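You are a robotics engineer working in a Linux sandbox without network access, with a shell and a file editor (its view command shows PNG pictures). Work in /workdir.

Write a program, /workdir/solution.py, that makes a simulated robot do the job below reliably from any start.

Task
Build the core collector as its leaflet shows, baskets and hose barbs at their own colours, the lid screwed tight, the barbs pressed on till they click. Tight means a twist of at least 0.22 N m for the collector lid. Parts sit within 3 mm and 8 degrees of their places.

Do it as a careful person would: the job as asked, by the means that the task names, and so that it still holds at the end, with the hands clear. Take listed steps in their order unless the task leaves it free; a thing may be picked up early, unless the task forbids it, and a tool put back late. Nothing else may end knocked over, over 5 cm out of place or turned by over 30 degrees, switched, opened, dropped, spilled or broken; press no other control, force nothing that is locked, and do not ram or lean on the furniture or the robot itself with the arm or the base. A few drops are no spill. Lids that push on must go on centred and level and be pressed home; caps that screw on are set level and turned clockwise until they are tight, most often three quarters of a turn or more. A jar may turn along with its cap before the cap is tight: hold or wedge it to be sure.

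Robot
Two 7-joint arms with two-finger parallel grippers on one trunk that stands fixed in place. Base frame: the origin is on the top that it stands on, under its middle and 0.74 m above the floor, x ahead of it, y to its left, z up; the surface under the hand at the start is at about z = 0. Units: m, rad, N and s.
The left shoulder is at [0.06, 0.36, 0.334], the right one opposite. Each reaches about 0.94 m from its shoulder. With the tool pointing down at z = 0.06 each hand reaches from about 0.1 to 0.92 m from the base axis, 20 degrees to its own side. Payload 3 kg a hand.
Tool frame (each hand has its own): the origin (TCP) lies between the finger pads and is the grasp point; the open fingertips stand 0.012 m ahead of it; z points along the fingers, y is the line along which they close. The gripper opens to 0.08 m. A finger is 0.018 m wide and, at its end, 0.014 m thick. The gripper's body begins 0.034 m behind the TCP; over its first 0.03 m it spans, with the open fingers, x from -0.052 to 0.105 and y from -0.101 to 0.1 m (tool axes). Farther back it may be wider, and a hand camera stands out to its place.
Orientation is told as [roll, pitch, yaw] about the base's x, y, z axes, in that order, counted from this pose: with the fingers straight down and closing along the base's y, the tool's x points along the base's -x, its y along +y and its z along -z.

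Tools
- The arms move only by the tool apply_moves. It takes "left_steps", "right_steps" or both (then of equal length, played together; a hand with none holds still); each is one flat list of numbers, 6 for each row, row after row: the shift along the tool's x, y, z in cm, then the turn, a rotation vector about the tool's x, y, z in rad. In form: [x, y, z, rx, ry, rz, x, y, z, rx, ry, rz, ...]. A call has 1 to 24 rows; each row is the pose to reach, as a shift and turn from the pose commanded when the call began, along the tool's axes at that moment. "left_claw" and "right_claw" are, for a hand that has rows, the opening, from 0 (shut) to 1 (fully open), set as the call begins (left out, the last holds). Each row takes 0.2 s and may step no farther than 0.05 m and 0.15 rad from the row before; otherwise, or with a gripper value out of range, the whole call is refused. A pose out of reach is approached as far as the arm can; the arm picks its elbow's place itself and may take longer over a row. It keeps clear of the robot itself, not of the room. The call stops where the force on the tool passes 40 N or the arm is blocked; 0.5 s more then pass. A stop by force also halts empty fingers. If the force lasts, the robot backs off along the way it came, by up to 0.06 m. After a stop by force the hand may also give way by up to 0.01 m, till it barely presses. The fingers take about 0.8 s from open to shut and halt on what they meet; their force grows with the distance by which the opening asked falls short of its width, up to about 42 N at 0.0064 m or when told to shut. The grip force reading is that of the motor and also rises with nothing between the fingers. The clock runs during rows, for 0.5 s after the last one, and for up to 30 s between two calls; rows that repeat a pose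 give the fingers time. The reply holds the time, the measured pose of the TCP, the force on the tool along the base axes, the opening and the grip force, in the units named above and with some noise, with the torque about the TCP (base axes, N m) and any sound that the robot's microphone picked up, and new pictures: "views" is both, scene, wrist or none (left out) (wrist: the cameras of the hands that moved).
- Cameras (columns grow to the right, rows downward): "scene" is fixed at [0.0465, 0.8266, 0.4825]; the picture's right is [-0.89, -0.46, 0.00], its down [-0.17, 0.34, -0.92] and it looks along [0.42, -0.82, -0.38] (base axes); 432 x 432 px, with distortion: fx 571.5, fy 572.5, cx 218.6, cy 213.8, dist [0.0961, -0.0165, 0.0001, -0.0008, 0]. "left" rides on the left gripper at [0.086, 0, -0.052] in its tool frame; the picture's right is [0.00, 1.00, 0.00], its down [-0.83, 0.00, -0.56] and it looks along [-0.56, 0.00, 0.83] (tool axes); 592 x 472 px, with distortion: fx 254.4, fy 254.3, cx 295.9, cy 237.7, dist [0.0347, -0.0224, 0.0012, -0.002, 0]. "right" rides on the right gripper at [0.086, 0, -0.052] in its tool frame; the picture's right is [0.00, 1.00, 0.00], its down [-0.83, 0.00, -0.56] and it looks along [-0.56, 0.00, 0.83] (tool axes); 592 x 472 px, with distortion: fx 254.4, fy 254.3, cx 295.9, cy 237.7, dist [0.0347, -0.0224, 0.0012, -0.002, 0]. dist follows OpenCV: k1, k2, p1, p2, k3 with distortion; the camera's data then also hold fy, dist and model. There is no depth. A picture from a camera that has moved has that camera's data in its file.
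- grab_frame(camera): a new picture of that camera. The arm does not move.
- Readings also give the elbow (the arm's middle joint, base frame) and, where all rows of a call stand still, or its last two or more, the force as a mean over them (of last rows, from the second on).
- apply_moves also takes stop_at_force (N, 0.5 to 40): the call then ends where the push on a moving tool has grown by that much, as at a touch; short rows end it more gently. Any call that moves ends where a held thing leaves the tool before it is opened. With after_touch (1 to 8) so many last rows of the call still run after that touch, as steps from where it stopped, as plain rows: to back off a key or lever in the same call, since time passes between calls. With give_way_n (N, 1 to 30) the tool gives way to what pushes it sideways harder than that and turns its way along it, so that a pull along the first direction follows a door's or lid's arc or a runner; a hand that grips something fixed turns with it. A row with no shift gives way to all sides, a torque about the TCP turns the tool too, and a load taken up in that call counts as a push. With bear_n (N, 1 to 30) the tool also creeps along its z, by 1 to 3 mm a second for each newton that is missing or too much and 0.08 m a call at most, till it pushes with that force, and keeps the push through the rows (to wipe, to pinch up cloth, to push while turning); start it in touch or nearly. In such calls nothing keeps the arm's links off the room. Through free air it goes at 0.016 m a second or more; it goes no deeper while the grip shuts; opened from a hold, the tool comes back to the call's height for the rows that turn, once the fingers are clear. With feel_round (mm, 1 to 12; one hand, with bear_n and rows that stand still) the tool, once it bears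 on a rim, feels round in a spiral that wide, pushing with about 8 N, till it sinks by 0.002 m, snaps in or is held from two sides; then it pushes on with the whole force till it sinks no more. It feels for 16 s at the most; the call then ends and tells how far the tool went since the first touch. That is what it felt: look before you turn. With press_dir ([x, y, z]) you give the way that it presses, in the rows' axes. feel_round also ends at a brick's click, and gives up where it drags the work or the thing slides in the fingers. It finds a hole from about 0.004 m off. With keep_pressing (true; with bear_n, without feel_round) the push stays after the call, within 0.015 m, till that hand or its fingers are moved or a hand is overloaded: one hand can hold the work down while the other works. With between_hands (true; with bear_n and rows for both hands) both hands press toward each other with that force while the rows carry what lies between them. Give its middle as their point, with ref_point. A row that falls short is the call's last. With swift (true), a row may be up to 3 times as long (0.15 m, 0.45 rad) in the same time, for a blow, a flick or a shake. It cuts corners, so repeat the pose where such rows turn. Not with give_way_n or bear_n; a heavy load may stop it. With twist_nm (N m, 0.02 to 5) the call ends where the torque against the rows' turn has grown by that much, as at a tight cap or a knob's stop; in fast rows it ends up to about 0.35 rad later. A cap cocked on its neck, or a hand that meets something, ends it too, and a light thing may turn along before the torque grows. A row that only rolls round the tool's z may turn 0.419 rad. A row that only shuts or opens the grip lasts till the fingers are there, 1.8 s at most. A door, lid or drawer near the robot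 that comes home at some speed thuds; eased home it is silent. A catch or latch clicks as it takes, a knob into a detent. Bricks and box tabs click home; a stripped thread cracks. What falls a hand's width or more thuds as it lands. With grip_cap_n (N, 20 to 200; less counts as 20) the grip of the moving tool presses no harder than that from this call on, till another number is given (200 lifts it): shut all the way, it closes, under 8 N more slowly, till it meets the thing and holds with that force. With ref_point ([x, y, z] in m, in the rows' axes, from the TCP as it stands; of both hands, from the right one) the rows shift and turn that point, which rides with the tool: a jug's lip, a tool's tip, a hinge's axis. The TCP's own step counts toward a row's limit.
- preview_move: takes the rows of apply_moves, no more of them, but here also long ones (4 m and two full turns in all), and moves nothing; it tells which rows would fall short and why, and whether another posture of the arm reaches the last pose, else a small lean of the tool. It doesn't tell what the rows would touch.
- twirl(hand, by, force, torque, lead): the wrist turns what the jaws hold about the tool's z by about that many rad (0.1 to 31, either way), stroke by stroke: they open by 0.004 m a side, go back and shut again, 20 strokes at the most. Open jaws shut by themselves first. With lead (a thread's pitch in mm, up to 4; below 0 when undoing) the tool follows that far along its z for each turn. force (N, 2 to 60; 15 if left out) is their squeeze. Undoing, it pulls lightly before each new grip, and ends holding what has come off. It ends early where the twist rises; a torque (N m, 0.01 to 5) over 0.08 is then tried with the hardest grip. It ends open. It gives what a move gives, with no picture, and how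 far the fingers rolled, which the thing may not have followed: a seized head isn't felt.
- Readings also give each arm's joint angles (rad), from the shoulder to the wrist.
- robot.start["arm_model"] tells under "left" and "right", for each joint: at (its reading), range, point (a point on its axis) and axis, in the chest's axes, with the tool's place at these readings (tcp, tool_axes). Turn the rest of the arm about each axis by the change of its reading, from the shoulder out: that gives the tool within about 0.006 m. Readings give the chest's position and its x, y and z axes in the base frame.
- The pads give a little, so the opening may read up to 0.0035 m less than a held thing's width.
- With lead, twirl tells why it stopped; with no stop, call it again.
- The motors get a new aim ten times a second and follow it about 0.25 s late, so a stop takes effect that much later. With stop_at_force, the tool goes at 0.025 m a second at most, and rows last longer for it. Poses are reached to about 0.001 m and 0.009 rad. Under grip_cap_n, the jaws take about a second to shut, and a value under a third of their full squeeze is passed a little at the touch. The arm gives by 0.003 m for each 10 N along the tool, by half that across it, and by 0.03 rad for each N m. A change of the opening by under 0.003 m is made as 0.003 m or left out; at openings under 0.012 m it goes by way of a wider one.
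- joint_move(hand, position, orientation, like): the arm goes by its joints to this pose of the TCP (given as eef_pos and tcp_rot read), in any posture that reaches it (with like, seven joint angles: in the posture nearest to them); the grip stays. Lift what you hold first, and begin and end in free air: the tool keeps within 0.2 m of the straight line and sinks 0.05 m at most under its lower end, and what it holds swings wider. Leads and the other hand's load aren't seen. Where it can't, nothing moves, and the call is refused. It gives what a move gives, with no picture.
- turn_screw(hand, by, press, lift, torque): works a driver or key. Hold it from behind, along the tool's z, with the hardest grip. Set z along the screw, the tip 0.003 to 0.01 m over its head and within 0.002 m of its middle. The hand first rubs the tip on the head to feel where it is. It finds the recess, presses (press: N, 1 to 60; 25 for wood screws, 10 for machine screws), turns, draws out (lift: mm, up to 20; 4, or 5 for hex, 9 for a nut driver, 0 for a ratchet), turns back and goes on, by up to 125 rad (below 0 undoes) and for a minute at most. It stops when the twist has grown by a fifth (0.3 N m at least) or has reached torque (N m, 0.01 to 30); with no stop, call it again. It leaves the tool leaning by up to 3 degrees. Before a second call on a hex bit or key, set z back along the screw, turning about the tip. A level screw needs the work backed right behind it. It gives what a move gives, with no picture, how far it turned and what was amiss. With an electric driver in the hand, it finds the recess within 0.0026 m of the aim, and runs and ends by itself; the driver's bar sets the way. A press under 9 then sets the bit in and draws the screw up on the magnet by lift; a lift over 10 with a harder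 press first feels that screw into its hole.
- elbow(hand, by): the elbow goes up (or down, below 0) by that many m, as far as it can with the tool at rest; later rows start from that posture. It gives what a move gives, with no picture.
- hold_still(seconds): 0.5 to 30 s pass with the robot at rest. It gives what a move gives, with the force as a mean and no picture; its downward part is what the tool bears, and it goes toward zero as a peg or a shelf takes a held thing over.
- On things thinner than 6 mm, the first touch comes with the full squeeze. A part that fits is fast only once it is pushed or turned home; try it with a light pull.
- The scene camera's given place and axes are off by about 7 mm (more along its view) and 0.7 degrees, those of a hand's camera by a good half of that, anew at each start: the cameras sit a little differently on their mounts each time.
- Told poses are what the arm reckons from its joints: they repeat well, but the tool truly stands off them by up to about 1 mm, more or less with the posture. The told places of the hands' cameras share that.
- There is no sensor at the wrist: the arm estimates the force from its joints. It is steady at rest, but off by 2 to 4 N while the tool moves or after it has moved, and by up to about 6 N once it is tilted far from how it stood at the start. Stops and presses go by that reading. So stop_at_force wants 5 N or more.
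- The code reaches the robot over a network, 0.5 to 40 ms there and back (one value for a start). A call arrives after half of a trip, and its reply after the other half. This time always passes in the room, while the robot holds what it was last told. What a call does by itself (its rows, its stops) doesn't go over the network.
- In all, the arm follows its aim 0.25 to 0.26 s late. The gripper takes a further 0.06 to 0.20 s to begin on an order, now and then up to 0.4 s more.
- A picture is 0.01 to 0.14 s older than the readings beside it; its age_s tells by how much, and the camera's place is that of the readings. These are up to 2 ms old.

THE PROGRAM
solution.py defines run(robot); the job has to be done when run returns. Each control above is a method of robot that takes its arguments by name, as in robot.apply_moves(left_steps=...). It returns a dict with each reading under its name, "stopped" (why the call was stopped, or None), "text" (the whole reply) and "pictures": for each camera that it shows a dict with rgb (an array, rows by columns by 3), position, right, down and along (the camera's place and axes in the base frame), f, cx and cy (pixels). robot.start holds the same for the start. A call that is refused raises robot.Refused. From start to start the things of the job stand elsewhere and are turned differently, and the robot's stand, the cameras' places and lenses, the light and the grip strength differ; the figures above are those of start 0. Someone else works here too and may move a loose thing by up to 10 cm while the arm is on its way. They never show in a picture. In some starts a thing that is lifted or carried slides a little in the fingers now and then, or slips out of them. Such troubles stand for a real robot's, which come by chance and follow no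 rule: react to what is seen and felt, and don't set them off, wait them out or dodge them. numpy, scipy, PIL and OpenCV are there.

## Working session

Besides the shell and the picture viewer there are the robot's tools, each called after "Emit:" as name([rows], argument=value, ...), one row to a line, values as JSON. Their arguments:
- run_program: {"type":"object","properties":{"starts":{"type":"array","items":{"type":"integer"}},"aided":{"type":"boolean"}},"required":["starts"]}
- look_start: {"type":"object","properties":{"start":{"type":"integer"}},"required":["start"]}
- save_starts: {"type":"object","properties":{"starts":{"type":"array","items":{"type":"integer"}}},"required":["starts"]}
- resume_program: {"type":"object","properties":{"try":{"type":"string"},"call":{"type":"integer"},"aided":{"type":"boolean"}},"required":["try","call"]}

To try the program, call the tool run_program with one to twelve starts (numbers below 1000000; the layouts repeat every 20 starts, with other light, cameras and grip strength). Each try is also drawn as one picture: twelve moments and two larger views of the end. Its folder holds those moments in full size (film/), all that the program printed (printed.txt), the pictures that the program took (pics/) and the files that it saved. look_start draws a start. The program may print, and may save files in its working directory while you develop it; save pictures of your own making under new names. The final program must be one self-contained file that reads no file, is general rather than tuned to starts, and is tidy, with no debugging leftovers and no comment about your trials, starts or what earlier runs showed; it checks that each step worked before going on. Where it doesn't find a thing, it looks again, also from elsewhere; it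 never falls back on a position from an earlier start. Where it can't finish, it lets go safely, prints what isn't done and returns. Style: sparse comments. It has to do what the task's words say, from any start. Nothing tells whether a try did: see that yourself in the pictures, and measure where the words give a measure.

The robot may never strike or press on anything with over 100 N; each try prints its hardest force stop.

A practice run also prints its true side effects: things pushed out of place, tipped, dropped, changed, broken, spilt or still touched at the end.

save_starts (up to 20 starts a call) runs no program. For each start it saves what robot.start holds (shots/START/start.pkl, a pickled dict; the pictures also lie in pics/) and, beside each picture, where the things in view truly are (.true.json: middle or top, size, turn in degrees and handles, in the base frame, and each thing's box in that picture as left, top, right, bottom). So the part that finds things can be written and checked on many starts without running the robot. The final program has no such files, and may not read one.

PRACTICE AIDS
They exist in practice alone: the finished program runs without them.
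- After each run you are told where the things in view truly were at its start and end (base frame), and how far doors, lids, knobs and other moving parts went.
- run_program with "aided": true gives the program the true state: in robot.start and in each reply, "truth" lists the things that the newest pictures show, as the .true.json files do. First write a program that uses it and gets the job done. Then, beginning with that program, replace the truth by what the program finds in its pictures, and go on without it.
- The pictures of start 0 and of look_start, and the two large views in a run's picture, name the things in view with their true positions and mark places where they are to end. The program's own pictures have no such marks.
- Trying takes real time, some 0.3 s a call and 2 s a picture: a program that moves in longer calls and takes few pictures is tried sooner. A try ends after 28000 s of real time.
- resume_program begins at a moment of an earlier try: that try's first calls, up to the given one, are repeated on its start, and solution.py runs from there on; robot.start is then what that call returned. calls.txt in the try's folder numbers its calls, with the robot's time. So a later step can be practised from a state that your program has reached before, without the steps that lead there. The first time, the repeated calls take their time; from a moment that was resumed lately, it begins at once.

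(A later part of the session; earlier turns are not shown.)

Emit:
run_program(starts=[0,2,3,4,7,8,10,11,13,15,17,18], aided=true)

```text
start 0: the program ran to its end; ended at 25 s after 17 calls; force stops 0; side effects: none; picture: runs/005_start0/film.png
truly, at the start (base frame, m): sieve disc middle [0.255, 0.175, 0.019], turned 149.0 degrees; basket carousel middle [0.42, 0.304, 0.018], turned -71.0 degrees; red core basket middle [0.39, -0.02, 0.031], turned -90.0 degrees; orange core basket middle [0.43, 0.125, 0.031], turned -114.0 degrees; yellow core basket middle [0.347, -0.115, 0.031], turned -74.0 degrees; green core basket middle [0.39, 0.06, 0.031], turned -90.0 degrees; blue core basket middle [0.39, -0.06, 0.031], turned -90.0 degrees; purple core basket middle [0.39, 0.02, 0.031], turned -90.0 degrees; seal ring middle [0.265, -0.205, 0.012], turned -90.0 degrees; collector lid middle [0.434, -0.242, 0.035], turned -94.0 degrees; vacuum hose barb middle [0.455, 0.057, 0.017], turned 159.0 degrees; probe hose barb middle [0.466, -0.05, 0.017], turned -19.0 degrees; core collector leaflet middle [0.62, 0.0, 0.133], turned -90.0 degrees; yellow sorting bin middle [0.6, 0.395, 0.028], turned -90.0 degrees; grey sorting bin middle [0.6, -0.395, 0.028], turned -90.0 degrees; core collector board middle [0.345, 0.0, 0.009], turned -90.0 degrees
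truly, at the end (base frame, m): sieve disc middle [0.255, 0.175, 0.019], turned 149.0 degrees; basket carousel middle [0.42, 0.304, 0.018], turned -71.0 degrees; red core basket middle [0.39, -0.02, 0.031], turned -90.0 degrees; orange core basket middle [0.43, 0.125, 0.031], turned -114.0 degrees; yellow core basket middle [0.347, -0.115, 0.031], turned -74.0 degrees; green core basket middle [0.39, 0.06, 0.031], turned -90.0 degrees; blue core basket middle [0.39, -0.06, 0.031], turned -90.0 degrees; purple core basket middle [0.39, 0.02, 0.031], turned -90.0 degrees; seal ring middle [0.265, -0.205, 0.012], turned -90.0 degrees; collector lid middle [0.434, -0.242, 0.035], turned -94.0 degrees; vacuum hose barb middle [0.455, 0.057, 0.017], turned 159.0 degrees; probe hose barb middle [0.466, -0.05, 0.017], turned -19.0 degrees; collector cup middle [0.27, 0.0, 0.038], turned -90.0 degrees; core collector board middle [0.345, 0.0, 0.009], turned -90.0 degrees; core collector leaflet middle [0.62, 0.0, 0.133], turned -90.0 degrees; blue sorting bin middle [0.6, 0.55, 0.028], turned -90.0 degrees

start 2: the program ran to its end; ended at 25 s after 17 calls; force stops 0; side effects: none; picture: runs/005_start2/film.png
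truly, at the start (base frame, m): sieve disc middle [0.239, 0.217, 0.019], turned -111.0 degrees; basket carousel middle [0.405, 0.299, 0.018], turned 38.0 degrees; red core basket middle [0.39, -0.02, 0.031], turned -90.0 degrees; orange core basket middle [0.385, 0.165, 0.031], turned -116.0 degrees; yellow core basket middle [0.32, -0.092, 0.031], turned 162.0 degrees; green core basket middle [0.39, 0.06, 0.031], turned -90.0 degrees; blue core basket middle [0.39, -0.06, 0.031], turned -90.0 degrees; purple core basket middle [0.39, 0.02, 0.031], turned -90.0 degrees; seal ring middle [0.265, -0.205, 0.012], turned -90.0 degrees; collector lid middle [0.432, -0.173, 0.035], turned 180.0 degrees; vacuum hose barb middle [0.429, 0.016, 0.016], turned -65.0 degrees; probe hose barb middle [0.455, -0.053, 0.016], turned -146.0 degrees; core collector leaflet middle [0.62, 0.0, 0.133], turned -90.0 degrees; yellow sorting bin middle [0.6, 0.395, 0.028], turned -90.0 degrees; grey sorting bin middle [0.6, -0.395, 0.028], turned -90.0 degrees; core collector board middle [0.345, 0.0, 0.009], turned -90.0 degrees
truly, at the end (base frame, m): sieve disc middle [0.239, 0.217, 0.019], turned -111.0 degrees; basket carousel middle [0.405, 0.299, 0.018], turned 38.0 degrees; red core basket middle [0.39, -0.02, 0.031], turned -90.0 degrees; orange core basket middle [0.385, 0.165, 0.031], turned -116.0 degrees; yellow core basket middle [0.32, -0.092, 0.031], turned 162.0 degrees; green core basket middle [0.39, 0.06, 0.031], turned -90.0 degrees; blue core basket middle [0.39, -0.06, 0.031], turned -90.0 degrees; purple core basket middle [0.39, 0.02, 0.031], turned -90.0 degrees; seal ring middle [0.265, -0.205, 0.012], turned -90.0 degrees; collector lid middle [0.432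, -0.173, 0.035], turned 180.0 degrees; vacuum hose barb middle [0.429, 0.016, 0.016], turned -65.0 degrees; probe hose barb middle [0.455, -0.053, 0.016], turned -146.0 degrees; collector cup middle [0.27, 0.0, 0.038], turned -90.0 degrees; core collector board middle [0.345, 0.0, 0.009], turned -90.0 degrees; core collector leaflet middle [0.62, 0.0, 0.133], turned -90.0 degrees; blue sorting bin middle [0.6, 0.55, 0.028], turned -90.0 degrees

start 3: the program ran to its end; ended at 26 s after 17 calls; force stops 0; side effects: none; picture: runs/005_start3/film.png
truly, at the start (base frame, m): sieve disc middle [0.259, 0.178, 0.019], turned -66.0 degrees; basket carousel middle [0.415, 0.215, 0.02], turned -55.0 degrees; red core basket middle [0.39, -0.02, 0.031], turned -90.0 degrees; orange core basket middle [0.39, 0.1, 0.031], turned -90.0 degrees; yellow core basket middle [0.433, -0.105, 0.031], turned 97.0 degrees; green core basket middle [0.39, 0.06, 0.031], turned -90.0 degrees; blue core basket middle [0.39, -0.06, 0.031], turned -90.0 degrees; purple core basket middle [0.39, 0.02, 0.031], turned -90.0 degrees; seal ring middle [0.27, -0.168, 0.012], turned -102.0 degrees; collector lid middle [0.425, -0.205, 0.035], turned -90.0 degrees; vacuum hose barb middle [0.45, 0.03, 0.025], turned -90.0 degrees; probe hose barb middle [0.45, -0.03, 0.025], turned -90.0 degrees; core collector leaflet middle [0.62, 0.0, 0.133], turned -90.0 degrees; grey sorting bin middle [0.6, -0.395, 0.028], turned -90.0 degrees; yellow sorting bin middle [0.6, 0.395, 0.028], turned -90.0 degrees; teal sorting bin middle [0.6, -0.55, 0.028], turned -90.0 degrees
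truly, at the end (base frame, m): sieve disc middle [0.259, 0.178, 0.019], turned -66.0 degrees; basket carousel middle [0.415, 0.215, 0.02], turned -55.0 degrees; red core basket middle [0.39, -0.02, 0.031], turned -90.0 degrees; orange core basket middle [0.39, 0.1, 0.031], turned -90.0 degrees; yellow core basket middle [0.433, -0.105, 0.031], turned 97.0 degrees; green core basket middle [0.39, 0.06, 0.031], turned -90.0 degrees; blue core basket middle [0.39, -0.06, 0.031], turned -90.0 degrees; purple core basket middle [0.39, 0.02, 0.031], turned -90.0 degrees; seal ring middle [0.27, -0.168, 0.012], turned -102.0 degrees; collector lid middle [0.425, -0.205, 0.035], turned -90.0 degrees; vacuum hose barb middle [0.45, 0.03, 0.025], turned -90.0 degrees; probe hose barb middle [0.45, -0.03, 0.025], turned -90.0 degrees; collector cup middle [0.27, 0.0, 0.038], turned -90.0 degrees; core collector board middle [0.345, 0.0, 0.009], turned -90.0 degrees; core collector leaflet middle [0.62, 0.0, 0.133], turned -90.0 degrees; blue sorting bin middle [0.6, 0.55, 0.028], turned -90.0 degrees

start 4: the program ran to its end; ended at 24 s after 17 calls; force stops 0; side effects: none; picture: runs/005_start4/film.png
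truly, at the start (base frame, m): sieve disc middle [0.184, 0.257, 0.019], turned -179.0 degrees; basket carousel middle [0.415, 0.215, 0.02], turned -55.0 degrees; red core basket middle [0.39, -0.02, 0.031], turned -90.0 degrees; orange core basket middle [0.431, 0.113, 0.031], turned -54.0 degrees; yellow core basket middle [0.337, -0.105, 0.031], turned -106.0 degrees; green core basket middle [0.39, 0.06, 0.031], turned -90.0 degrees; blue core basket middle [0.39, -0.06, 0.031], turned -90.0 degrees; purple core basket middle [0.39, 0.02, 0.031], turned -90.0 degrees; seal ring middle [0.265, -0.205, 0.012], turned -90.0 degrees; collector lid middle [0.425, -0.205, 0.035], turned -90.0 degrees; vacuum hose barb middle [0.45, 0.03, 0.025], turned -90.0 degrees; probe hose barb middle [0.453, -0.005, 0.017], turned -43.0 degrees; core collector leaflet middle [0.62, 0.0, 0.133], turned -90.0 degrees; yellow sorting bin middle [0.6, 0.395, 0.028], turned -90.0 degrees; grey sorting bin middle [0.6, -0.395, 0.028], turned -90.0 degrees; core collector board middle [0.345, 0.0, 0.009], turned -90.0 degrees
truly, at the end (base frame, m): sieve disc middle [0.184, 0.257, 0.019], turned -179.0 degrees; basket carousel middle [0.415, 0.215, 0.02], turned -55.0 degrees; red core basket middle [0.39, -0.02, 0.031], turned -90.0 degrees; orange core basket middle [0.431, 0.113, 0.031], turned -54.0 degrees; yellow core basket middle [0.337, -0.105, 0.031], turned -106.0 degrees; green core basket middle [0.39, 0.06, 0.031], turned -90.0 degrees; blue core basket middle [0.39, -0.06, 0.031], turned -90.0 degrees; purple core basket middle [0.39, 0.02, 0.031], turned -90.0 degrees; seal ring middle [0.265, -0.205, 0.012], turned -90.0 degrees; collector lid middle [0.425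, -0.205, 0.035], turned -90.0 degrees; vacuum hose barb middle [0.45, 0.03, 0.025], turned -90.0 degrees; probe hose barb middle [0.453, -0.005, 0.017], turned -43.0 degrees; collector cup middle [0.27, 0.0, 0.038], turned -90.0 degrees; core collector board middle [0.345, 0.0, 0.009], turned -90.0 degrees; core collector leaflet middle [0.62, 0.0, 0.133], turned -90.0 degrees; blue sorting bin middle [0.6, 0.55, 0.028], turned -90.0 degrees

start 7: the program crashed; ended at 11 s after 9 calls; force stops 0; side effects: none; picture: runs/005_start7/film.png
truly, at the start (base frame, m): sieve disc middle [0.172, 0.229, 0.019], turned -5.0 degrees; basket carousel middle [0.364, 0.286, 0.02], turned 26.0 degrees; red core basket middle [0.34, -0.02, 0.031], turned -90.0 degrees; orange core basket middle [0.356, 0.17, 0.031], turned -157.0 degrees; yellow core basket middle [0.272, -0.113, 0.031], turned 127.0 degrees; green core basket middle [0.34, 0.06, 0.031], turned -90.0 degrees; blue core basket middle [0.34, -0.06, 0.031], turned -90.0 degrees; purple core basket middle [0.34, 0.02, 0.031], turned -90.0 degrees; seal ring middle [0.215, -0.205, 0.012], turned -90.0 degrees; collector lid middle [0.375, -0.205, 0.035], turned -90.0 degrees; vacuum hose barb middle [0.4, 0.03, 0.025], turned -90.0 degrees; probe hose barb middle [0.372, -0.046, 0.017], turned -163.0 degrees; core collector leaflet middle [0.57, 0.0, 0.133], turned -90.0 degrees; yellow sorting bin middle [0.55, 0.395, 0.028], turned -90.0 degrees; grey sorting bin middle [0.55, -0.395, 0.028], turned -90.0 degrees; core collector board middle [0.295, 0.0, 0.009], turned -90.0 degrees
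truly, at the end (base frame, m): sieve disc middle [0.172, 0.229, 0.019], turned -5.0 degrees; basket carousel middle [0.364, 0.286, 0.02], turned 26.0 degrees; red core basket middle [0.34, -0.02, 0.031], turned -90.0 degrees; orange core basket middle [0.356, 0.17, 0.031], turned -157.0 degrees; yellow core basket middle [0.272, -0.113, 0.031], turned 127.0 degrees; green core basket middle [0.34, 0.06, 0.031], turned -90.0 degrees; blue core basket middle [0.34, -0.06, 0.031], turned -90.0 degrees; purple core basket middle [0.34, 0.02, 0.031], turned -90.0 degrees; seal ring middle [0.215, -0.205, 0.012], turned -90.0 degrees; collector lid middle [0.375, -0.205, 0.035], turned -90.0 degrees; vacuum hose barb middle [0.4, 0.03, 0.025], turned -90.0 degrees; probe hose barb middle [0.372, -0.046, 0.017], turned -163.0 degrees; core collector leaflet middle [0.57, 0.0, 0.133], turned -90.0 degrees; core collector board middle [0.295, 0.0, 0.009], turned -90.0 degrees; grey sorting bin middle [0.55, -0.395, 0.028], turned -90.0 degrees; collector cup middle [0.22, 0.0, 0.038], turned -90.0 degrees
Traceback (most recent call last):
  File "solution.py", line 138, in run
    cup = np.array(T["collector cup"]["centre"])
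                   ~^^^^^^^^^^^^^^^^^
KeyError: 'collector cup'

start 8: the program ran to its end; ended at 25 s after 17 calls; force stops 0; side effects: none; picture: runs/005_start8/film.png
truly, at the start (base frame, m): sieve disc middle [0.179, 0.163, 0.019], turned 92.0 degrees; basket carousel middle [0.402, 0.188, 0.02], turned -63.0 degrees; red core basket middle [0.39, -0.12, 0.031], turned -90.0 degrees; orange core basket middle [0.302, -0.003, 0.031], turned -163.0 degrees; yellow core basket middle [0.39, -0.2, 0.031], turned -90.0 degrees; green core basket middle [0.39, -0.04, 0.031], turned -90.0 degrees; blue core basket middle [0.39, -0.16, 0.031], turned -90.0 degrees; purple core basket middle [0.39, -0.08, 0.031], turned -90.0 degrees; seal ring middle [0.265, -0.305, 0.012], turned -90.0 degrees; collector lid middle [0.425, -0.305, 0.035], turned -90.0 degrees; vacuum hose barb middle [0.437, -0.043, 0.017], turned -172.0 degrees; probe hose barb middle [0.459, -0.122, 0.017], turned 136.0 degrees; core collector leaflet middle [0.622, -0.073, 0.133], turned -90.0 degrees; core collector board middle [0.345, -0.1, 0.009], turned -90.0 degrees; grey sorting bin middle [0.6, -0.495, 0.028], turned -90.0 degrees; yellow sorting bin middle [0.6, 0.295, 0.028], turned -90.0 degrees
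truly, at the end (base frame, m): sieve disc middle [0.179, 0.163, 0.019], turned 92.0 degrees; basket carousel middle [0.402, 0.188, 0.02], turned -63.0 degrees; red core basket middle [0.39, -0.12, 0.031], turned -90.0 degrees; orange core basket middle [0.302, -0.003, 0.031], turned -163.0 degrees; yellow core basket middle [0.39, -0.2, 0.031], turned -90.0 degrees; green core basket middle [0.39, -0.04, 0.031], turned -90.0 degrees; blue core basket middle [0.39, -0.16, 0.031], turned -90.0 degrees; purple core basket middle [0.39, -0.08, 0.031], turned -90.0 degrees; seal ring middle [0.265, -0.305, 0.012], turned -90.0 degrees; collector lid middle [0.425, -0.305, 0.035], turned -90.0 degrees; vacuum hose barb middle [0.437, -0.043, 0.017], turned -172.0 degrees; probe hose barb middle [0.459, -0.122, 0.017], turned 136.0 degrees; collector cup middle [0.27, -0.1, 0.038], turned -90.0 degrees; core collector board middle [0.345, -0.1, 0.009], turned -90.0 degrees; core collector leaflet middle [0.622, -0.073, 0.133], turned -90.0 degrees

start 10: the program ran to its end; ended at 25 s after 17 calls; force stops 0; side effects: none; picture: runs/005_start10/film.png
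truly, at the start (base frame, m): sieve disc middle [0.253, 0.202, 0.019], turned -123.0 degrees; basket carousel middle [0.415, 0.165, 0.02], turned -55.0 degrees; red core basket middle [0.39, -0.07, 0.031], turned -90.0 degrees; orange core basket middle [0.39, 0.05, 0.031], turned -90.0 degrees; yellow core basket middle [0.39, -0.15, 0.031], turned -90.0 degrees; green core basket middle [0.39, 0.01, 0.031], turned -90.0 degrees; blue core basket middle [0.362, -0.112, 0.031], turned 68.0 degrees; purple core basket middle [0.39, -0.03, 0.031], turned -90.0 degrees; seal ring middle [0.229, -0.244, 0.012], turned 0.0 degrees; collector lid middle [0.397, -0.266, 0.035], turned -99.0 degrees; vacuum hose barb middle [0.423, -0.046, 0.017], turned -175.0 degrees; probe hose barb middle [0.45, -0.08, 0.025], turned -90.0 degrees; core collector leaflet middle [0.62, -0.05, 0.133], turned -90.0 degrees; grey sorting bin middle [0.6, -0.445, 0.028], turned -90.0 degrees; yellow sorting bin middle [0.6, 0.345, 0.028], turned -90.0 degrees; core collector board middle [0.345, -0.05, 0.009], turned -90.0 degrees
truly, at the end (base frame, m): sieve disc middle [0.253, 0.202, 0.019], turned -123.0 degrees; basket carousel middle [0.415, 0.165, 0.02], turned -55.0 degrees; red core basket middle [0.39, -0.07, 0.031], turned -90.0 degrees; orange core basket middle [0.39, 0.05, 0.031], turned -90.0 degrees; yellow core basket middle [0.39, -0.15, 0.031], turned -90.0 degrees; green core basket middle [0.39, 0.01, 0.031], turned -90.0 degrees; blue core basket middle [0.362, -0.112, 0.031], turned 68.0 degrees; purple core basket middle [0.39, -0.03, 0.031], turned -90.0 degrees; seal ring middle [0.229, -0.244, 0.012], turned 0.0 degrees; collector lid middle [0.397, -0.266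, 0.035], turned -99.0 degrees; vacuum hose barb middle [0.423, -0.046, 0.017], turned -175.0 degrees; probe hose barb middle [0.45, -0.08, 0.025], turned -90.0 degrees; collector cup middle [0.27, -0.05, 0.038], turned -90.0 degrees; core collector board middle [0.345, -0.05, 0.009], turned -90.0 degrees; core collector leaflet middle [0.62, -0.05, 0.133], turned -90.0 degrees

start 11: the program ran to its end; ended at 26 s after 17 calls; force stops 0; side effects: none; picture: runs/005_start11/film.png
truly, at the start (base frame, m): sieve disc middle [0.257, 0.334, 0.019], turned 2.0 degrees; basket carousel middle [0.448, 0.268, 0.02], turned -89.0 degrees; red core basket middle [0.39, 0.03, 0.031], turned -90.0 degrees; orange core basket middle [0.284, 0.169, 0.031], turned 38.0 degrees; yellow core basket middle [0.309, -0.063, 0.031], turned -51.0 degrees; green core basket middle [0.39, 0.11, 0.031], turned -90.0 degrees; blue core basket middle [0.39, -0.01, 0.031], turned -90.0 degrees; purple core basket middle [0.39, 0.07, 0.031], turned -90.0 degrees; seal ring middle [0.265, -0.155, 0.012], turned -90.0 degrees; collector lid middle [0.425, -0.155, 0.035], turned -90.0 degrees; vacuum hose barb middle [0.45, 0.08, 0.025], turned -90.0 degrees; probe hose barb middle [0.45, 0.02, 0.025], turned -90.0 degrees; yellow sorting bin middle [0.6, 0.445, 0.028], turned -90.0 degrees; core collector leaflet middle [0.62, 0.05, 0.133], turned -90.0 degrees; blue sorting bin middle [0.6, 0.6, 0.028], turned -90.0 degrees; core collector board middle [0.345, 0.05, 0.009], turned -90.0 degrees
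truly, at the end (base frame, m): sieve disc middle [0.257, 0.334, 0.019], turned 2.0 degrees; basket carousel middle [0.448, 0.268, 0.02], turned -89.0 degrees; red core basket middle [0.39, 0.03, 0.031], turned -90.0 degrees; orange core basket middle [0.284, 0.169, 0.031], turned 38.0 degrees; yellow core basket middle [0.309, -0.063, 0.031], turned -51.0 degrees; green core basket middle [0.39, 0.11, 0.031], turned -90.0 degrees; blue core basket middle [0.39, -0.01, 0.031], turned -90.0 degrees; purple core basket middle [0.39, 0.07, 0.031], turned -90.0 degrees; seal ring middle [0.265, -0.155, 0.012], turned -90.0 degrees; collector lid middle [0.425, -0.155, 0.035], turned -90.0 degrees; vacuum hose barb middle [0.45, 0.08, 0.025], turned -90.0 degrees; probe hose barb middle [0.45, 0.02, 0.025], turned -90.0 degrees; collector cup middle [0.27, 0.05, 0.038], turned -90.0 degrees; core collector board middle [0.345, 0.05, 0.009], turned -90.0 degrees; core collector leaflet middle [0.62, 0.05, 0.133], turned -90.0 degrees; blue sorting bin middle [0.6, 0.6, 0.028], turned -90.0 degrees

start 13: the program ran to its end; ended at 25 s after 17 calls; force stops 0; side effects: none; picture: runs/005_start13/film.png
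truly, at the start (base frame, m): sieve disc middle [0.287, 0.205, 0.017], turned -68.0 degrees; basket carousel middle [0.426, 0.17, 0.02], turned 174.0 degrees; red core basket middle [0.39, -0.12, 0.031], turned -90.0 degrees; orange core basket middle [0.326, 0.003, 0.031], turned -158.0 degrees; yellow core basket middle [0.327, -0.211, 0.031], turned -141.0 degrees; green core basket middle [0.39, -0.04, 0.031], turned -90.0 degrees; blue core basket middle [0.39, -0.16, 0.031], turned -90.0 degrees; purple core basket middle [0.419, -0.079, 0.031], turned -44.0 degrees; seal ring middle [0.251, -0.319, 0.012], turned -72.0 degrees; collector lid middle [0.425, -0.305, 0.035], turned -90.0 degrees; vacuum hose barb middle [0.468, -0.101, 0.017], turned -74.0 degrees; probe hose barb middle [0.45, -0.13, 0.025], turned -90.0 degrees; core collector leaflet middle [0.62, -0.1, 0.133], turned -90.0 degrees; yellow sorting bin middle [0.6, 0.295, 0.028], turned -90.0 degrees; core collector board middle [0.345, -0.1, 0.009], turned -90.0 degrees; grey sorting bin middle [0.6, -0.495, 0.028], turned -90.0 degrees
truly, at the end (base frame, m): sieve disc middle [0.287, 0.205, 0.017], turned -68.0 degrees; basket carousel middle [0.426, 0.17, 0.02], turned 174.0 degrees; red core basket middle [0.39, -0.12, 0.031], turned -90.0 degrees; orange core basket middle [0.326, 0.003, 0.031], turned -158.0 degrees; yellow core basket middle [0.327, -0.211, 0.031], turned -141.0 degrees; green core basket middle [0.39, -0.04, 0.031], turned -90.0 degrees; blue core basket middle [0.39, -0.16, 0.031], turned -90.0 degrees; purple core basket middle [0.419, -0.079, 0.031], turned -44.0 degrees; seal ring middle [0.251, -0.319, 0.012], turned -72.0 degrees; collector lid middle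 [0.425, -0.305, 0.035], turned -90.0 degrees; vacuum hose barb middle [0.468, -0.101, 0.017], turned -74.0 degrees; probe hose barb middle [0.45, -0.13, 0.025], turned -90.0 degrees; collector cup middle [0.27, -0.1, 0.038], turned -90.0 degrees; core collector board middle [0.345, -0.1, 0.009], turned -90.0 degrees; core collector leaflet middle [0.62, -0.1, 0.133], turned -90.0 degrees

start 15: the program ran to its end; ended at 24 s after 17 calls; force stops 0; side effects: none; picture: runs/005_start15/film.png
truly, at the start (base frame, m): sieve disc middle [0.216, 0.261, 0.019], turned -179.0 degrees; basket carousel middle [0.42, 0.235, 0.02], turned 90.0 degrees; red core basket middle [0.39, -0.02, 0.031], turned -90.0 degrees; orange core basket middle [0.397, 0.153, 0.031], turned 62.0 degrees; yellow core basket middle [0.362, -0.102, 0.031], turned -118.0 degrees; green core basket middle [0.39, 0.06, 0.031], turned -90.0 degrees; blue core basket middle [0.39, -0.06, 0.031], turned -90.0 degrees; purple core basket middle [0.39, 0.02, 0.031], turned -90.0 degrees; seal ring middle [0.265, -0.205, 0.012], turned -90.0 degrees; collector lid middle [0.418, -0.237, 0.035], turned -86.0 degrees; vacuum hose barb middle [0.45, 0.03, 0.025], turned -90.0 degrees; probe hose barb middle [0.435, -0.022, 0.017], turned -93.0 degrees; grey sorting bin middle [0.6, -0.395, 0.028], turned -90.0 degrees; core collector leaflet middle [0.621, 0.024, 0.133], turned -90.0 degrees; yellow sorting bin middle [0.6, 0.395, 0.028], turned -90.0 degrees; core collector board middle [0.345, 0.0, 0.009], turned -90.0 degrees
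truly, at the end (base frame, m): sieve disc middle [0.216, 0.261, 0.019], turned -179.0 degrees; basket carousel middle [0.42, 0.235, 0.02], turned 90.0 degrees; red core basket middle [0.39, -0.02, 0.031], turned -90.0 degrees; orange core basket middle [0.397, 0.153, 0.031], turned 62.0 degrees; yellow core basket middle [0.362, -0.102, 0.031], turned -118.0 degrees; green core basket middle [0.39, 0.06, 0.031], turned -90.0 degrees; blue core basket middle [0.39, -0.06, 0.031], turned -90.0 degrees; purple core basket middle [0.39, 0.02, 0.031], turned -90.0 degrees; seal ring middle [0.265, -0.205, 0.012], turned -90.0 degrees; collector lid middle [0.418, -0.237, 0.035], turned -86.0 degrees; vacuum hose barb middle [0.45, 0.03, 0.025], turned -90.0 degrees; probe hose barb middle [0.435, -0.022, 0.017], turned -93.0 degrees; collector cup middle [0.27, 0.0, 0.038], turned -90.0 degrees; core collector board middle [0.345, 0.0, 0.009], turned -90.0 degrees; core collector leaflet middle [0.621, 0.024, 0.133], turned -90.0 degrees; blue sorting bin middle [0.6, 0.55, 0.028], turned -90.0 degrees

start 17: the program ran to its end; ended at 27 s after 17 calls; force stops 0; side effects: none; picture: runs/005_start17/film.png
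truly, at the start (base frame, m): sieve disc middle [0.274, 0.413, 0.017], turned 2.0 degrees; basket carousel middle [0.425, 0.385, 0.02], turned 13.0 degrees; red core basket middle [0.39, 0.08, 0.031], turned -90.0 degrees; orange core basket middle [0.363, 0.249, 0.031], turned -40.0 degrees; yellow core basket middle [0.312, 0.003, 0.031], turned 145.0 degrees; green core basket middle [0.39, 0.16, 0.031], turned -90.0 degrees; blue core basket middle [0.425, 0.022, 0.031], turned -149.0 degrees; purple core basket middle [0.39, 0.12, 0.031], turned -90.0 degrees; seal ring middle [0.265, -0.105, 0.012], turned -90.0 degrees; collector lid middle [0.412, -0.166, 0.035], turned 92.0 degrees; vacuum hose barb middle [0.45, 0.13, 0.025], turned -90.0 degrees; probe hose barb middle [0.45, 0.07, 0.025], turned -90.0 degrees; yellow sorting bin middle [0.6, 0.495, 0.028], turned -90.0 degrees; core collector leaflet middle [0.62, 0.1, 0.133], turned -90.0 degrees; blue sorting bin middle [0.6, 0.65, 0.028], turned -90.0 degrees; core collector board middle [0.345, 0.1, 0.009], turned -90.0 degrees
truly, at the end (base frame, m): sieve disc middle [0.274, 0.413, 0.017], turned 2.0 degrees; basket carousel middle [0.425, 0.385, 0.02], turned 13.0 degrees; red core basket middle [0.39, 0.08, 0.031], turned -90.0 degrees; orange core basket middle [0.363, 0.249, 0.031], turned -40.0 degrees; yellow core basket middle [0.312, 0.003, 0.031], turned 145.0 degrees; green core basket middle [0.39, 0.16, 0.031], turned -90.0 degrees; blue core basket middle [0.425, 0.022, 0.031], turned -149.0 degrees; purple core basket middle [0.39, 0.12, 0.031], turned -90.0 degrees; seal ring middle [0.265, -0.105, 0.012], turned -90.0 degrees; collector lid middle [0.412, -0.166, 0.035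], turned 92.0 degrees; vacuum hose barb middle [0.45, 0.13, 0.025], turned -90.0 degrees; probe hose barb middle [0.45, 0.07, 0.025], turned -90.0 degrees; collector cup middle [0.27, 0.1, 0.038], turned -90.0 degrees; core collector board middle [0.345, 0.1, 0.009], turned -90.0 degrees; core collector leaflet middle [0.62, 0.1, 0.133], turned -90.0 degrees; blue sorting bin middle [0.6, 0.65, 0.028], turned -90.0 degrees

start 18: the program ran to its end; ended at 26 s after 17 calls; force stops 0; side effects: none; picture: runs/005_start18/film.png
truly, at the start (base frame, m): sieve disc middle [0.259, 0.263, 0.019], turned 8.0 degrees; basket carousel middle [0.417, 0.306, 0.02], turned 144.0 degrees; red core basket middle [0.416, 0.056, 0.031], turned 131.0 degrees; orange core basket middle [0.414, 0.202, 0.031], turned 96.0 degrees; yellow core basket middle [0.421, -0.005, 0.031], turned -91.0 degrees; green core basket middle [0.39, 0.16, 0.031], turned -90.0 degrees; blue core basket middle [0.361, 0.031, 0.031], turned 108.0 degrees; purple core basket middle [0.39, 0.12, 0.031], turned -90.0 degrees; seal ring middle [0.265, -0.105, 0.012], turned -90.0 degrees; collector lid middle [0.412, -0.171, 0.035], turned 2.0 degrees; vacuum hose barb middle [0.45, 0.13, 0.025], turned -90.0 degrees; probe hose barb middle [0.45, 0.07, 0.025], turned -90.0 degrees; core collector leaflet middle [0.622, 0.106, 0.133], turned -90.0 degrees; grey sorting bin middle [0.6, -0.295, 0.028], turned -90.0 degrees; yellow sorting bin middle [0.6, 0.495, 0.028], turned -90.0 degrees; core collector board middle [0.345, 0.1, 0.009], turned -90.0 degrees
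truly, at the end (base frame, m): sieve disc middle [0.259, 0.263, 0.019], turned 8.0 degrees; basket carousel middle [0.417, 0.306, 0.02], turned 144.0 degrees; red core basket middle [0.416, 0.056, 0.031], turned 131.0 degrees; orange core basket middle [0.414, 0.202, 0.031], turned 96.0 degrees; yellow core basket middle [0.421, -0.005, 0.031], turned -91.0 degrees; green core basket middle [0.39, 0.16, 0.031], turned -90.0 degrees; blue core basket middle [0.361, 0.031, 0.031], turned 108.0 degrees; purple core basket middle [0.39, 0.12, 0.031], turned -90.0 degrees; seal ring middle [0.265, -0.105, 0.012], turned -90.0 degrees; collector lid middle [0.412, -0.171, 0.035], turned 2.0 degrees; vacuum hose barb middle [0.45, 0.13, 0.025], turned -90.0 degrees; probe hose barb middle [0.45, 0.07, 0.025], turned -90.0 degrees; collector cup middle [0.27, 0.1, 0.038], turned -90.0 degrees; core collector board middle [0.345, 0.1, 0.009], turned -90.0 degrees; core collector leaflet middle [0.622, 0.106, 0.133], turned -90.0 degrees; blue sorting bin middle [0.6, 0.65, 0.028], turned -90.0 degrees
```

```bash
ls /workdir/runs
```

```text
002_start0
003_start0
004_start1
004_start6
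005_start0
005_start10
005_start11
005_start13
005_start15
005_start17
005_start18
005_start2
005_start3
005_start4
005_start7
005_start8
```

```bash
cd /workdir && ls -la . dev runs && cat dev/motion.py
```

```text
.:
total 40
drwxr-xr-x  8 agent agent 4096 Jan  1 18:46 .
drwxr-xr-x 22 root  root  4096 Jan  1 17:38 ..
drwxr-xr-x  2 agent agent 4096 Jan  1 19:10 dev
drwxr-xr-x  2 agent agent 4096 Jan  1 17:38 pics
drwxr-xr-x 18 agent agent 4096 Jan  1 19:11 runs
drwxr-xr-x 22 agent agent 4096 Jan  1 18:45 shots
-rw-r--r--  1 agent agent 5163 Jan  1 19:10 solution.py
drwxr-xr-x  3 agent agent 4096 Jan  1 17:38 start0
drwxr-xr-x  2 agent agent 4096 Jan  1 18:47 v

dev:
total 96
drwxr-xr-x 2 agent agent 4096 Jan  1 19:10 .
drwxr-xr-x 8 agent agent 4096 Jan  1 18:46 ..
-rw-r--r-- 1 agent agent 3303 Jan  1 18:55 ba.py
-rw-r--r-- 1 agent agent 2413 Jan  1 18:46 base0.py
-rw-r--r-- 1 agent agent 1184 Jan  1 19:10 c1.py
-rw-r--r-- 1 agent agent  224 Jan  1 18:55 cal0.npy
-rw-r--r-- 1 agent agent  232 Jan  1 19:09 cal_003_start0_right.npy
-rw-r--r-- 1 agent agent  232 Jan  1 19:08 cal_004_start1_left.npy
-rw-r--r-- 1 agent agent  232 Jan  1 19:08 cal_004_start1_right.npy
-rw-r--r-- 1 agent agent  232 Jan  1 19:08 cal_004_start6_left.npy
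-rw-r--r-- 1 agent agent  232 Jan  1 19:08 cal_004_start6_right.npy
-rw-r--r-- 1 agent agent  232 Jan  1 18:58 cupfit.npy
-rw-r--r-- 1 agent agent  996 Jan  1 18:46 e1.py
-rw-r--r-- 1 agent agent 2838 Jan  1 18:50 e2.py
-rw-r--r-- 1 agent agent 3354 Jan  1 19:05 e3.py
-rw-r--r-- 1 agent agent 1071 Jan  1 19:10 e4.py
-rw-r--r-- 1 agent agent 1449 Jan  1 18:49 kin.py
-rw-r--r-- 1 agent agent 1273 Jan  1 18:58 m1.py
-rw-r--r-- 1 agent agent 3657 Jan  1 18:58 m2.py
-rw-r--r-- 1 agent agent 1259 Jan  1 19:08 m3.py
-rw-r--r-- 1 agent agent 1301 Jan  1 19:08 m4.py
-rw-r--r-- 1 agent agent 1337 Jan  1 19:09 m5.py
-rw-r--r-- 1 agent agent 4092 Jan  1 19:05 motion.py
-rw-r--r-- 1 agent agent  869 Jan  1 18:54 vw.py

runs:
total 72
drwxr-xr-x 18 agent agent 4096 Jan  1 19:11 .
drwxr-xr-x  8 agent agent 4096 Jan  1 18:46 ..
drwxr-xr-x  4 agent agent 4096 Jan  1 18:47 002_start0
drwxr-xr-x  4 agent agent 4096 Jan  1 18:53 003_start0
drwxr-xr-x  4 agent agent 4096 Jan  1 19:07 004_start1
drwxr-xr-x  4 agent agent 4096 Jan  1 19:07 004_start6
drwxr-xr-x  4 agent agent 4096 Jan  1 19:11 005_start0
drwxr-xr-x  4 agent agent 4096 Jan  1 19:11 005_start10
drwxr-xr-x  4 agent agent 4096 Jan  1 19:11 005_start11
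drwxr-xr-x  4 agent agent 4096 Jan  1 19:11 005_start13
drwxr-xr-x  4 agent agent 4096 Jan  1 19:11 005_start15
drwxr-xr-x  4 agent agent 4096 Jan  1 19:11 005_start17
drwxr-xr-x  4 agent agent 4096 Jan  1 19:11 005_start18
drwxr-xr-x  4 agent agent 4096 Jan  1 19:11 005_start2
drwxr-xr-x  4 agent agent 4096 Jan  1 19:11 005_start3
drwxr-xr-x  4 agent agent 4096 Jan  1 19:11 005_start4
drwxr-xr-x  4 agent agent 4096 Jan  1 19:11 005_start7
drwxr-xr-x  4 agent agent 4096 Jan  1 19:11 005_start8
import math

import cv2
import numpy as np
from scipy.ndimage import map_coordinates
from scipy.spatial.transform import Rotation

UP = np.array([0.0, 0.0, 1.0])
DOWNWARD = np.diag([-1.0, 1.0, -1.0])


class Trouble(Exception):
    pass


def turn(v):
    return cv2.Rodrigues(np.asarray(v, float))[0]


def turn_of(R):
    return Rotation.from_matrix(R).as_rotvec()


def unit(v):
    v = np.asarray(v, float)
    return v / np.maximum(np.linalg.norm(v, axis=-1, keepdims=True), 1e-12)


def wrap(a):
    return (a + math.pi) % (2 * math.pi) - math.pi


def heading(a):
    return np.array([math.cos(a), math.sin(a), 0.0])


def at_height(p, z):
    return np.array([p[0], p[1], z])


def tool_axes(yaw, pitch=0.0, roll=0.0):
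    return turn([0, 0, yaw]) @ turn([0, pitch, 0]) @ turn([roll, 0, 0]) @ DOWNWARD


class Arm:
    def __init__(self, robot, side):
        self.robot, self.side = robot, side
        self.sign = 1 if side == "left" else -1
        model, chest = robot.start["arm_model"][side], np.array(robot.start["chest position"])
        self.shoulder = np.array(model["point"][0]) + chest
        self.read(robot.start)
        self.sync()
        self.claw = 1.0

    def read(self, reply):
        s = self.side
        self.reply = reply
        self.p = np.array(reply[s + "_eef_pos"], float)
        self.R = Rotation.from_euler("xyz", reply[s + "_tcp_rot"]).as_matrix() @ DOWNWARD
        self.force = np.array(reply[s + "_ft_force"], float)
        self.moment = np.array(reply[s + "_moment"], float)
        self.width = reply[s + "_width"]
        self.q = np.array(reply[s + "_joint angles"], float)

    def sync(self):
        self.aim_p, self.aim_R = self.p.copy(), self.R.copy()

    def bearing(self, p):
        return math.atan2(p[1] - self.shoulder[1], p[0] - self.shoulder[0])

    def span(self, p):
        return math.hypot(p[0] - self.shoulder[0], p[1] - self.shoulder[1])

    def unwind(self, p, yaw):
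        middle = self.bearing(p) - self.sign * 0.785
        return middle + wrap(yaw - middle)

    def yaw_of(self, p, R):
        return self.unwind(p, math.atan2(-R[0, 1], R[1, 1]))

    def play(self, poses, opening=None, **options):
        rows = []
        for p, R in poses:
            rows += [*(100 * self.aim_R.T @ (p - self.aim_p)), *turn_of(self.aim_R.T @ R)]
        if opening is not None:
            options[self.side + "_claw"] = float(np.clip(opening / 0.08, 0, 1))
        reply = self.robot.apply_moves(**{self.side + "_steps": [float(v) for v in rows]}, **options)
        self.read(reply)
        self.short = "out of reach" in reply["text"]
        self.stopped = reply["stopped"]
        if self.stopped or self.short or "bear_n" in options or "give_way_n" in options:
            self.sync()
        else:
            self.aim_p, self.aim_R = poses[-1][0].copy(), poses[-1][1].copy()
        return not (self.stopped or self.short)

    def path(self, p, R, step, swing=0.12):
        p0, R0 = self.aim_p, self.aim_R
        spin = self.yaw_of(p, R) - self.yaw_of(p0, R0)
        rest = turn_of(R0.T @ turn([0, 0, -spin]) @ R)
        n = max(1, math.ceil(np.linalg.norm(p - p0) / step - 1e-6), math.ceil((abs(spin) + np.linalg.norm(rest)) / swing))
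        return [(p0 + (p - p0) * t, turn([0, 0, spin * t]) @ R0 @ turn(rest * t)) for t in np.arange(1, n + 1) / n]

    def move(self, p, R=None, step=0.03, opening=None, rest=0, swing=0.12, **options):
        poses = self.path(np.array(p, float), self.aim_R if R is None else R, step, swing)
        poses += poses[-1:] * rest
        for i in range(0, len(poses), 24):
            if not self.play(poses[i:i + 24], opening, **options):
                return False
        return True

    def grip(self, opening, **options):
        self.play([(self.aim_p, self.aim_R)] * 2, opening, **options)
        return self.width

    def park(self):
        self.move(at_height(self.aim_p, max(self.aim_p[2], 0.3)))
        self.move([0.44, self.sign * 0.42, 0.32], tool_axes(0.2 * self.sign))
        self.move([0.33, self.sign * 0.70, 0.32], tool_axes(0.9 * self.sign))
```

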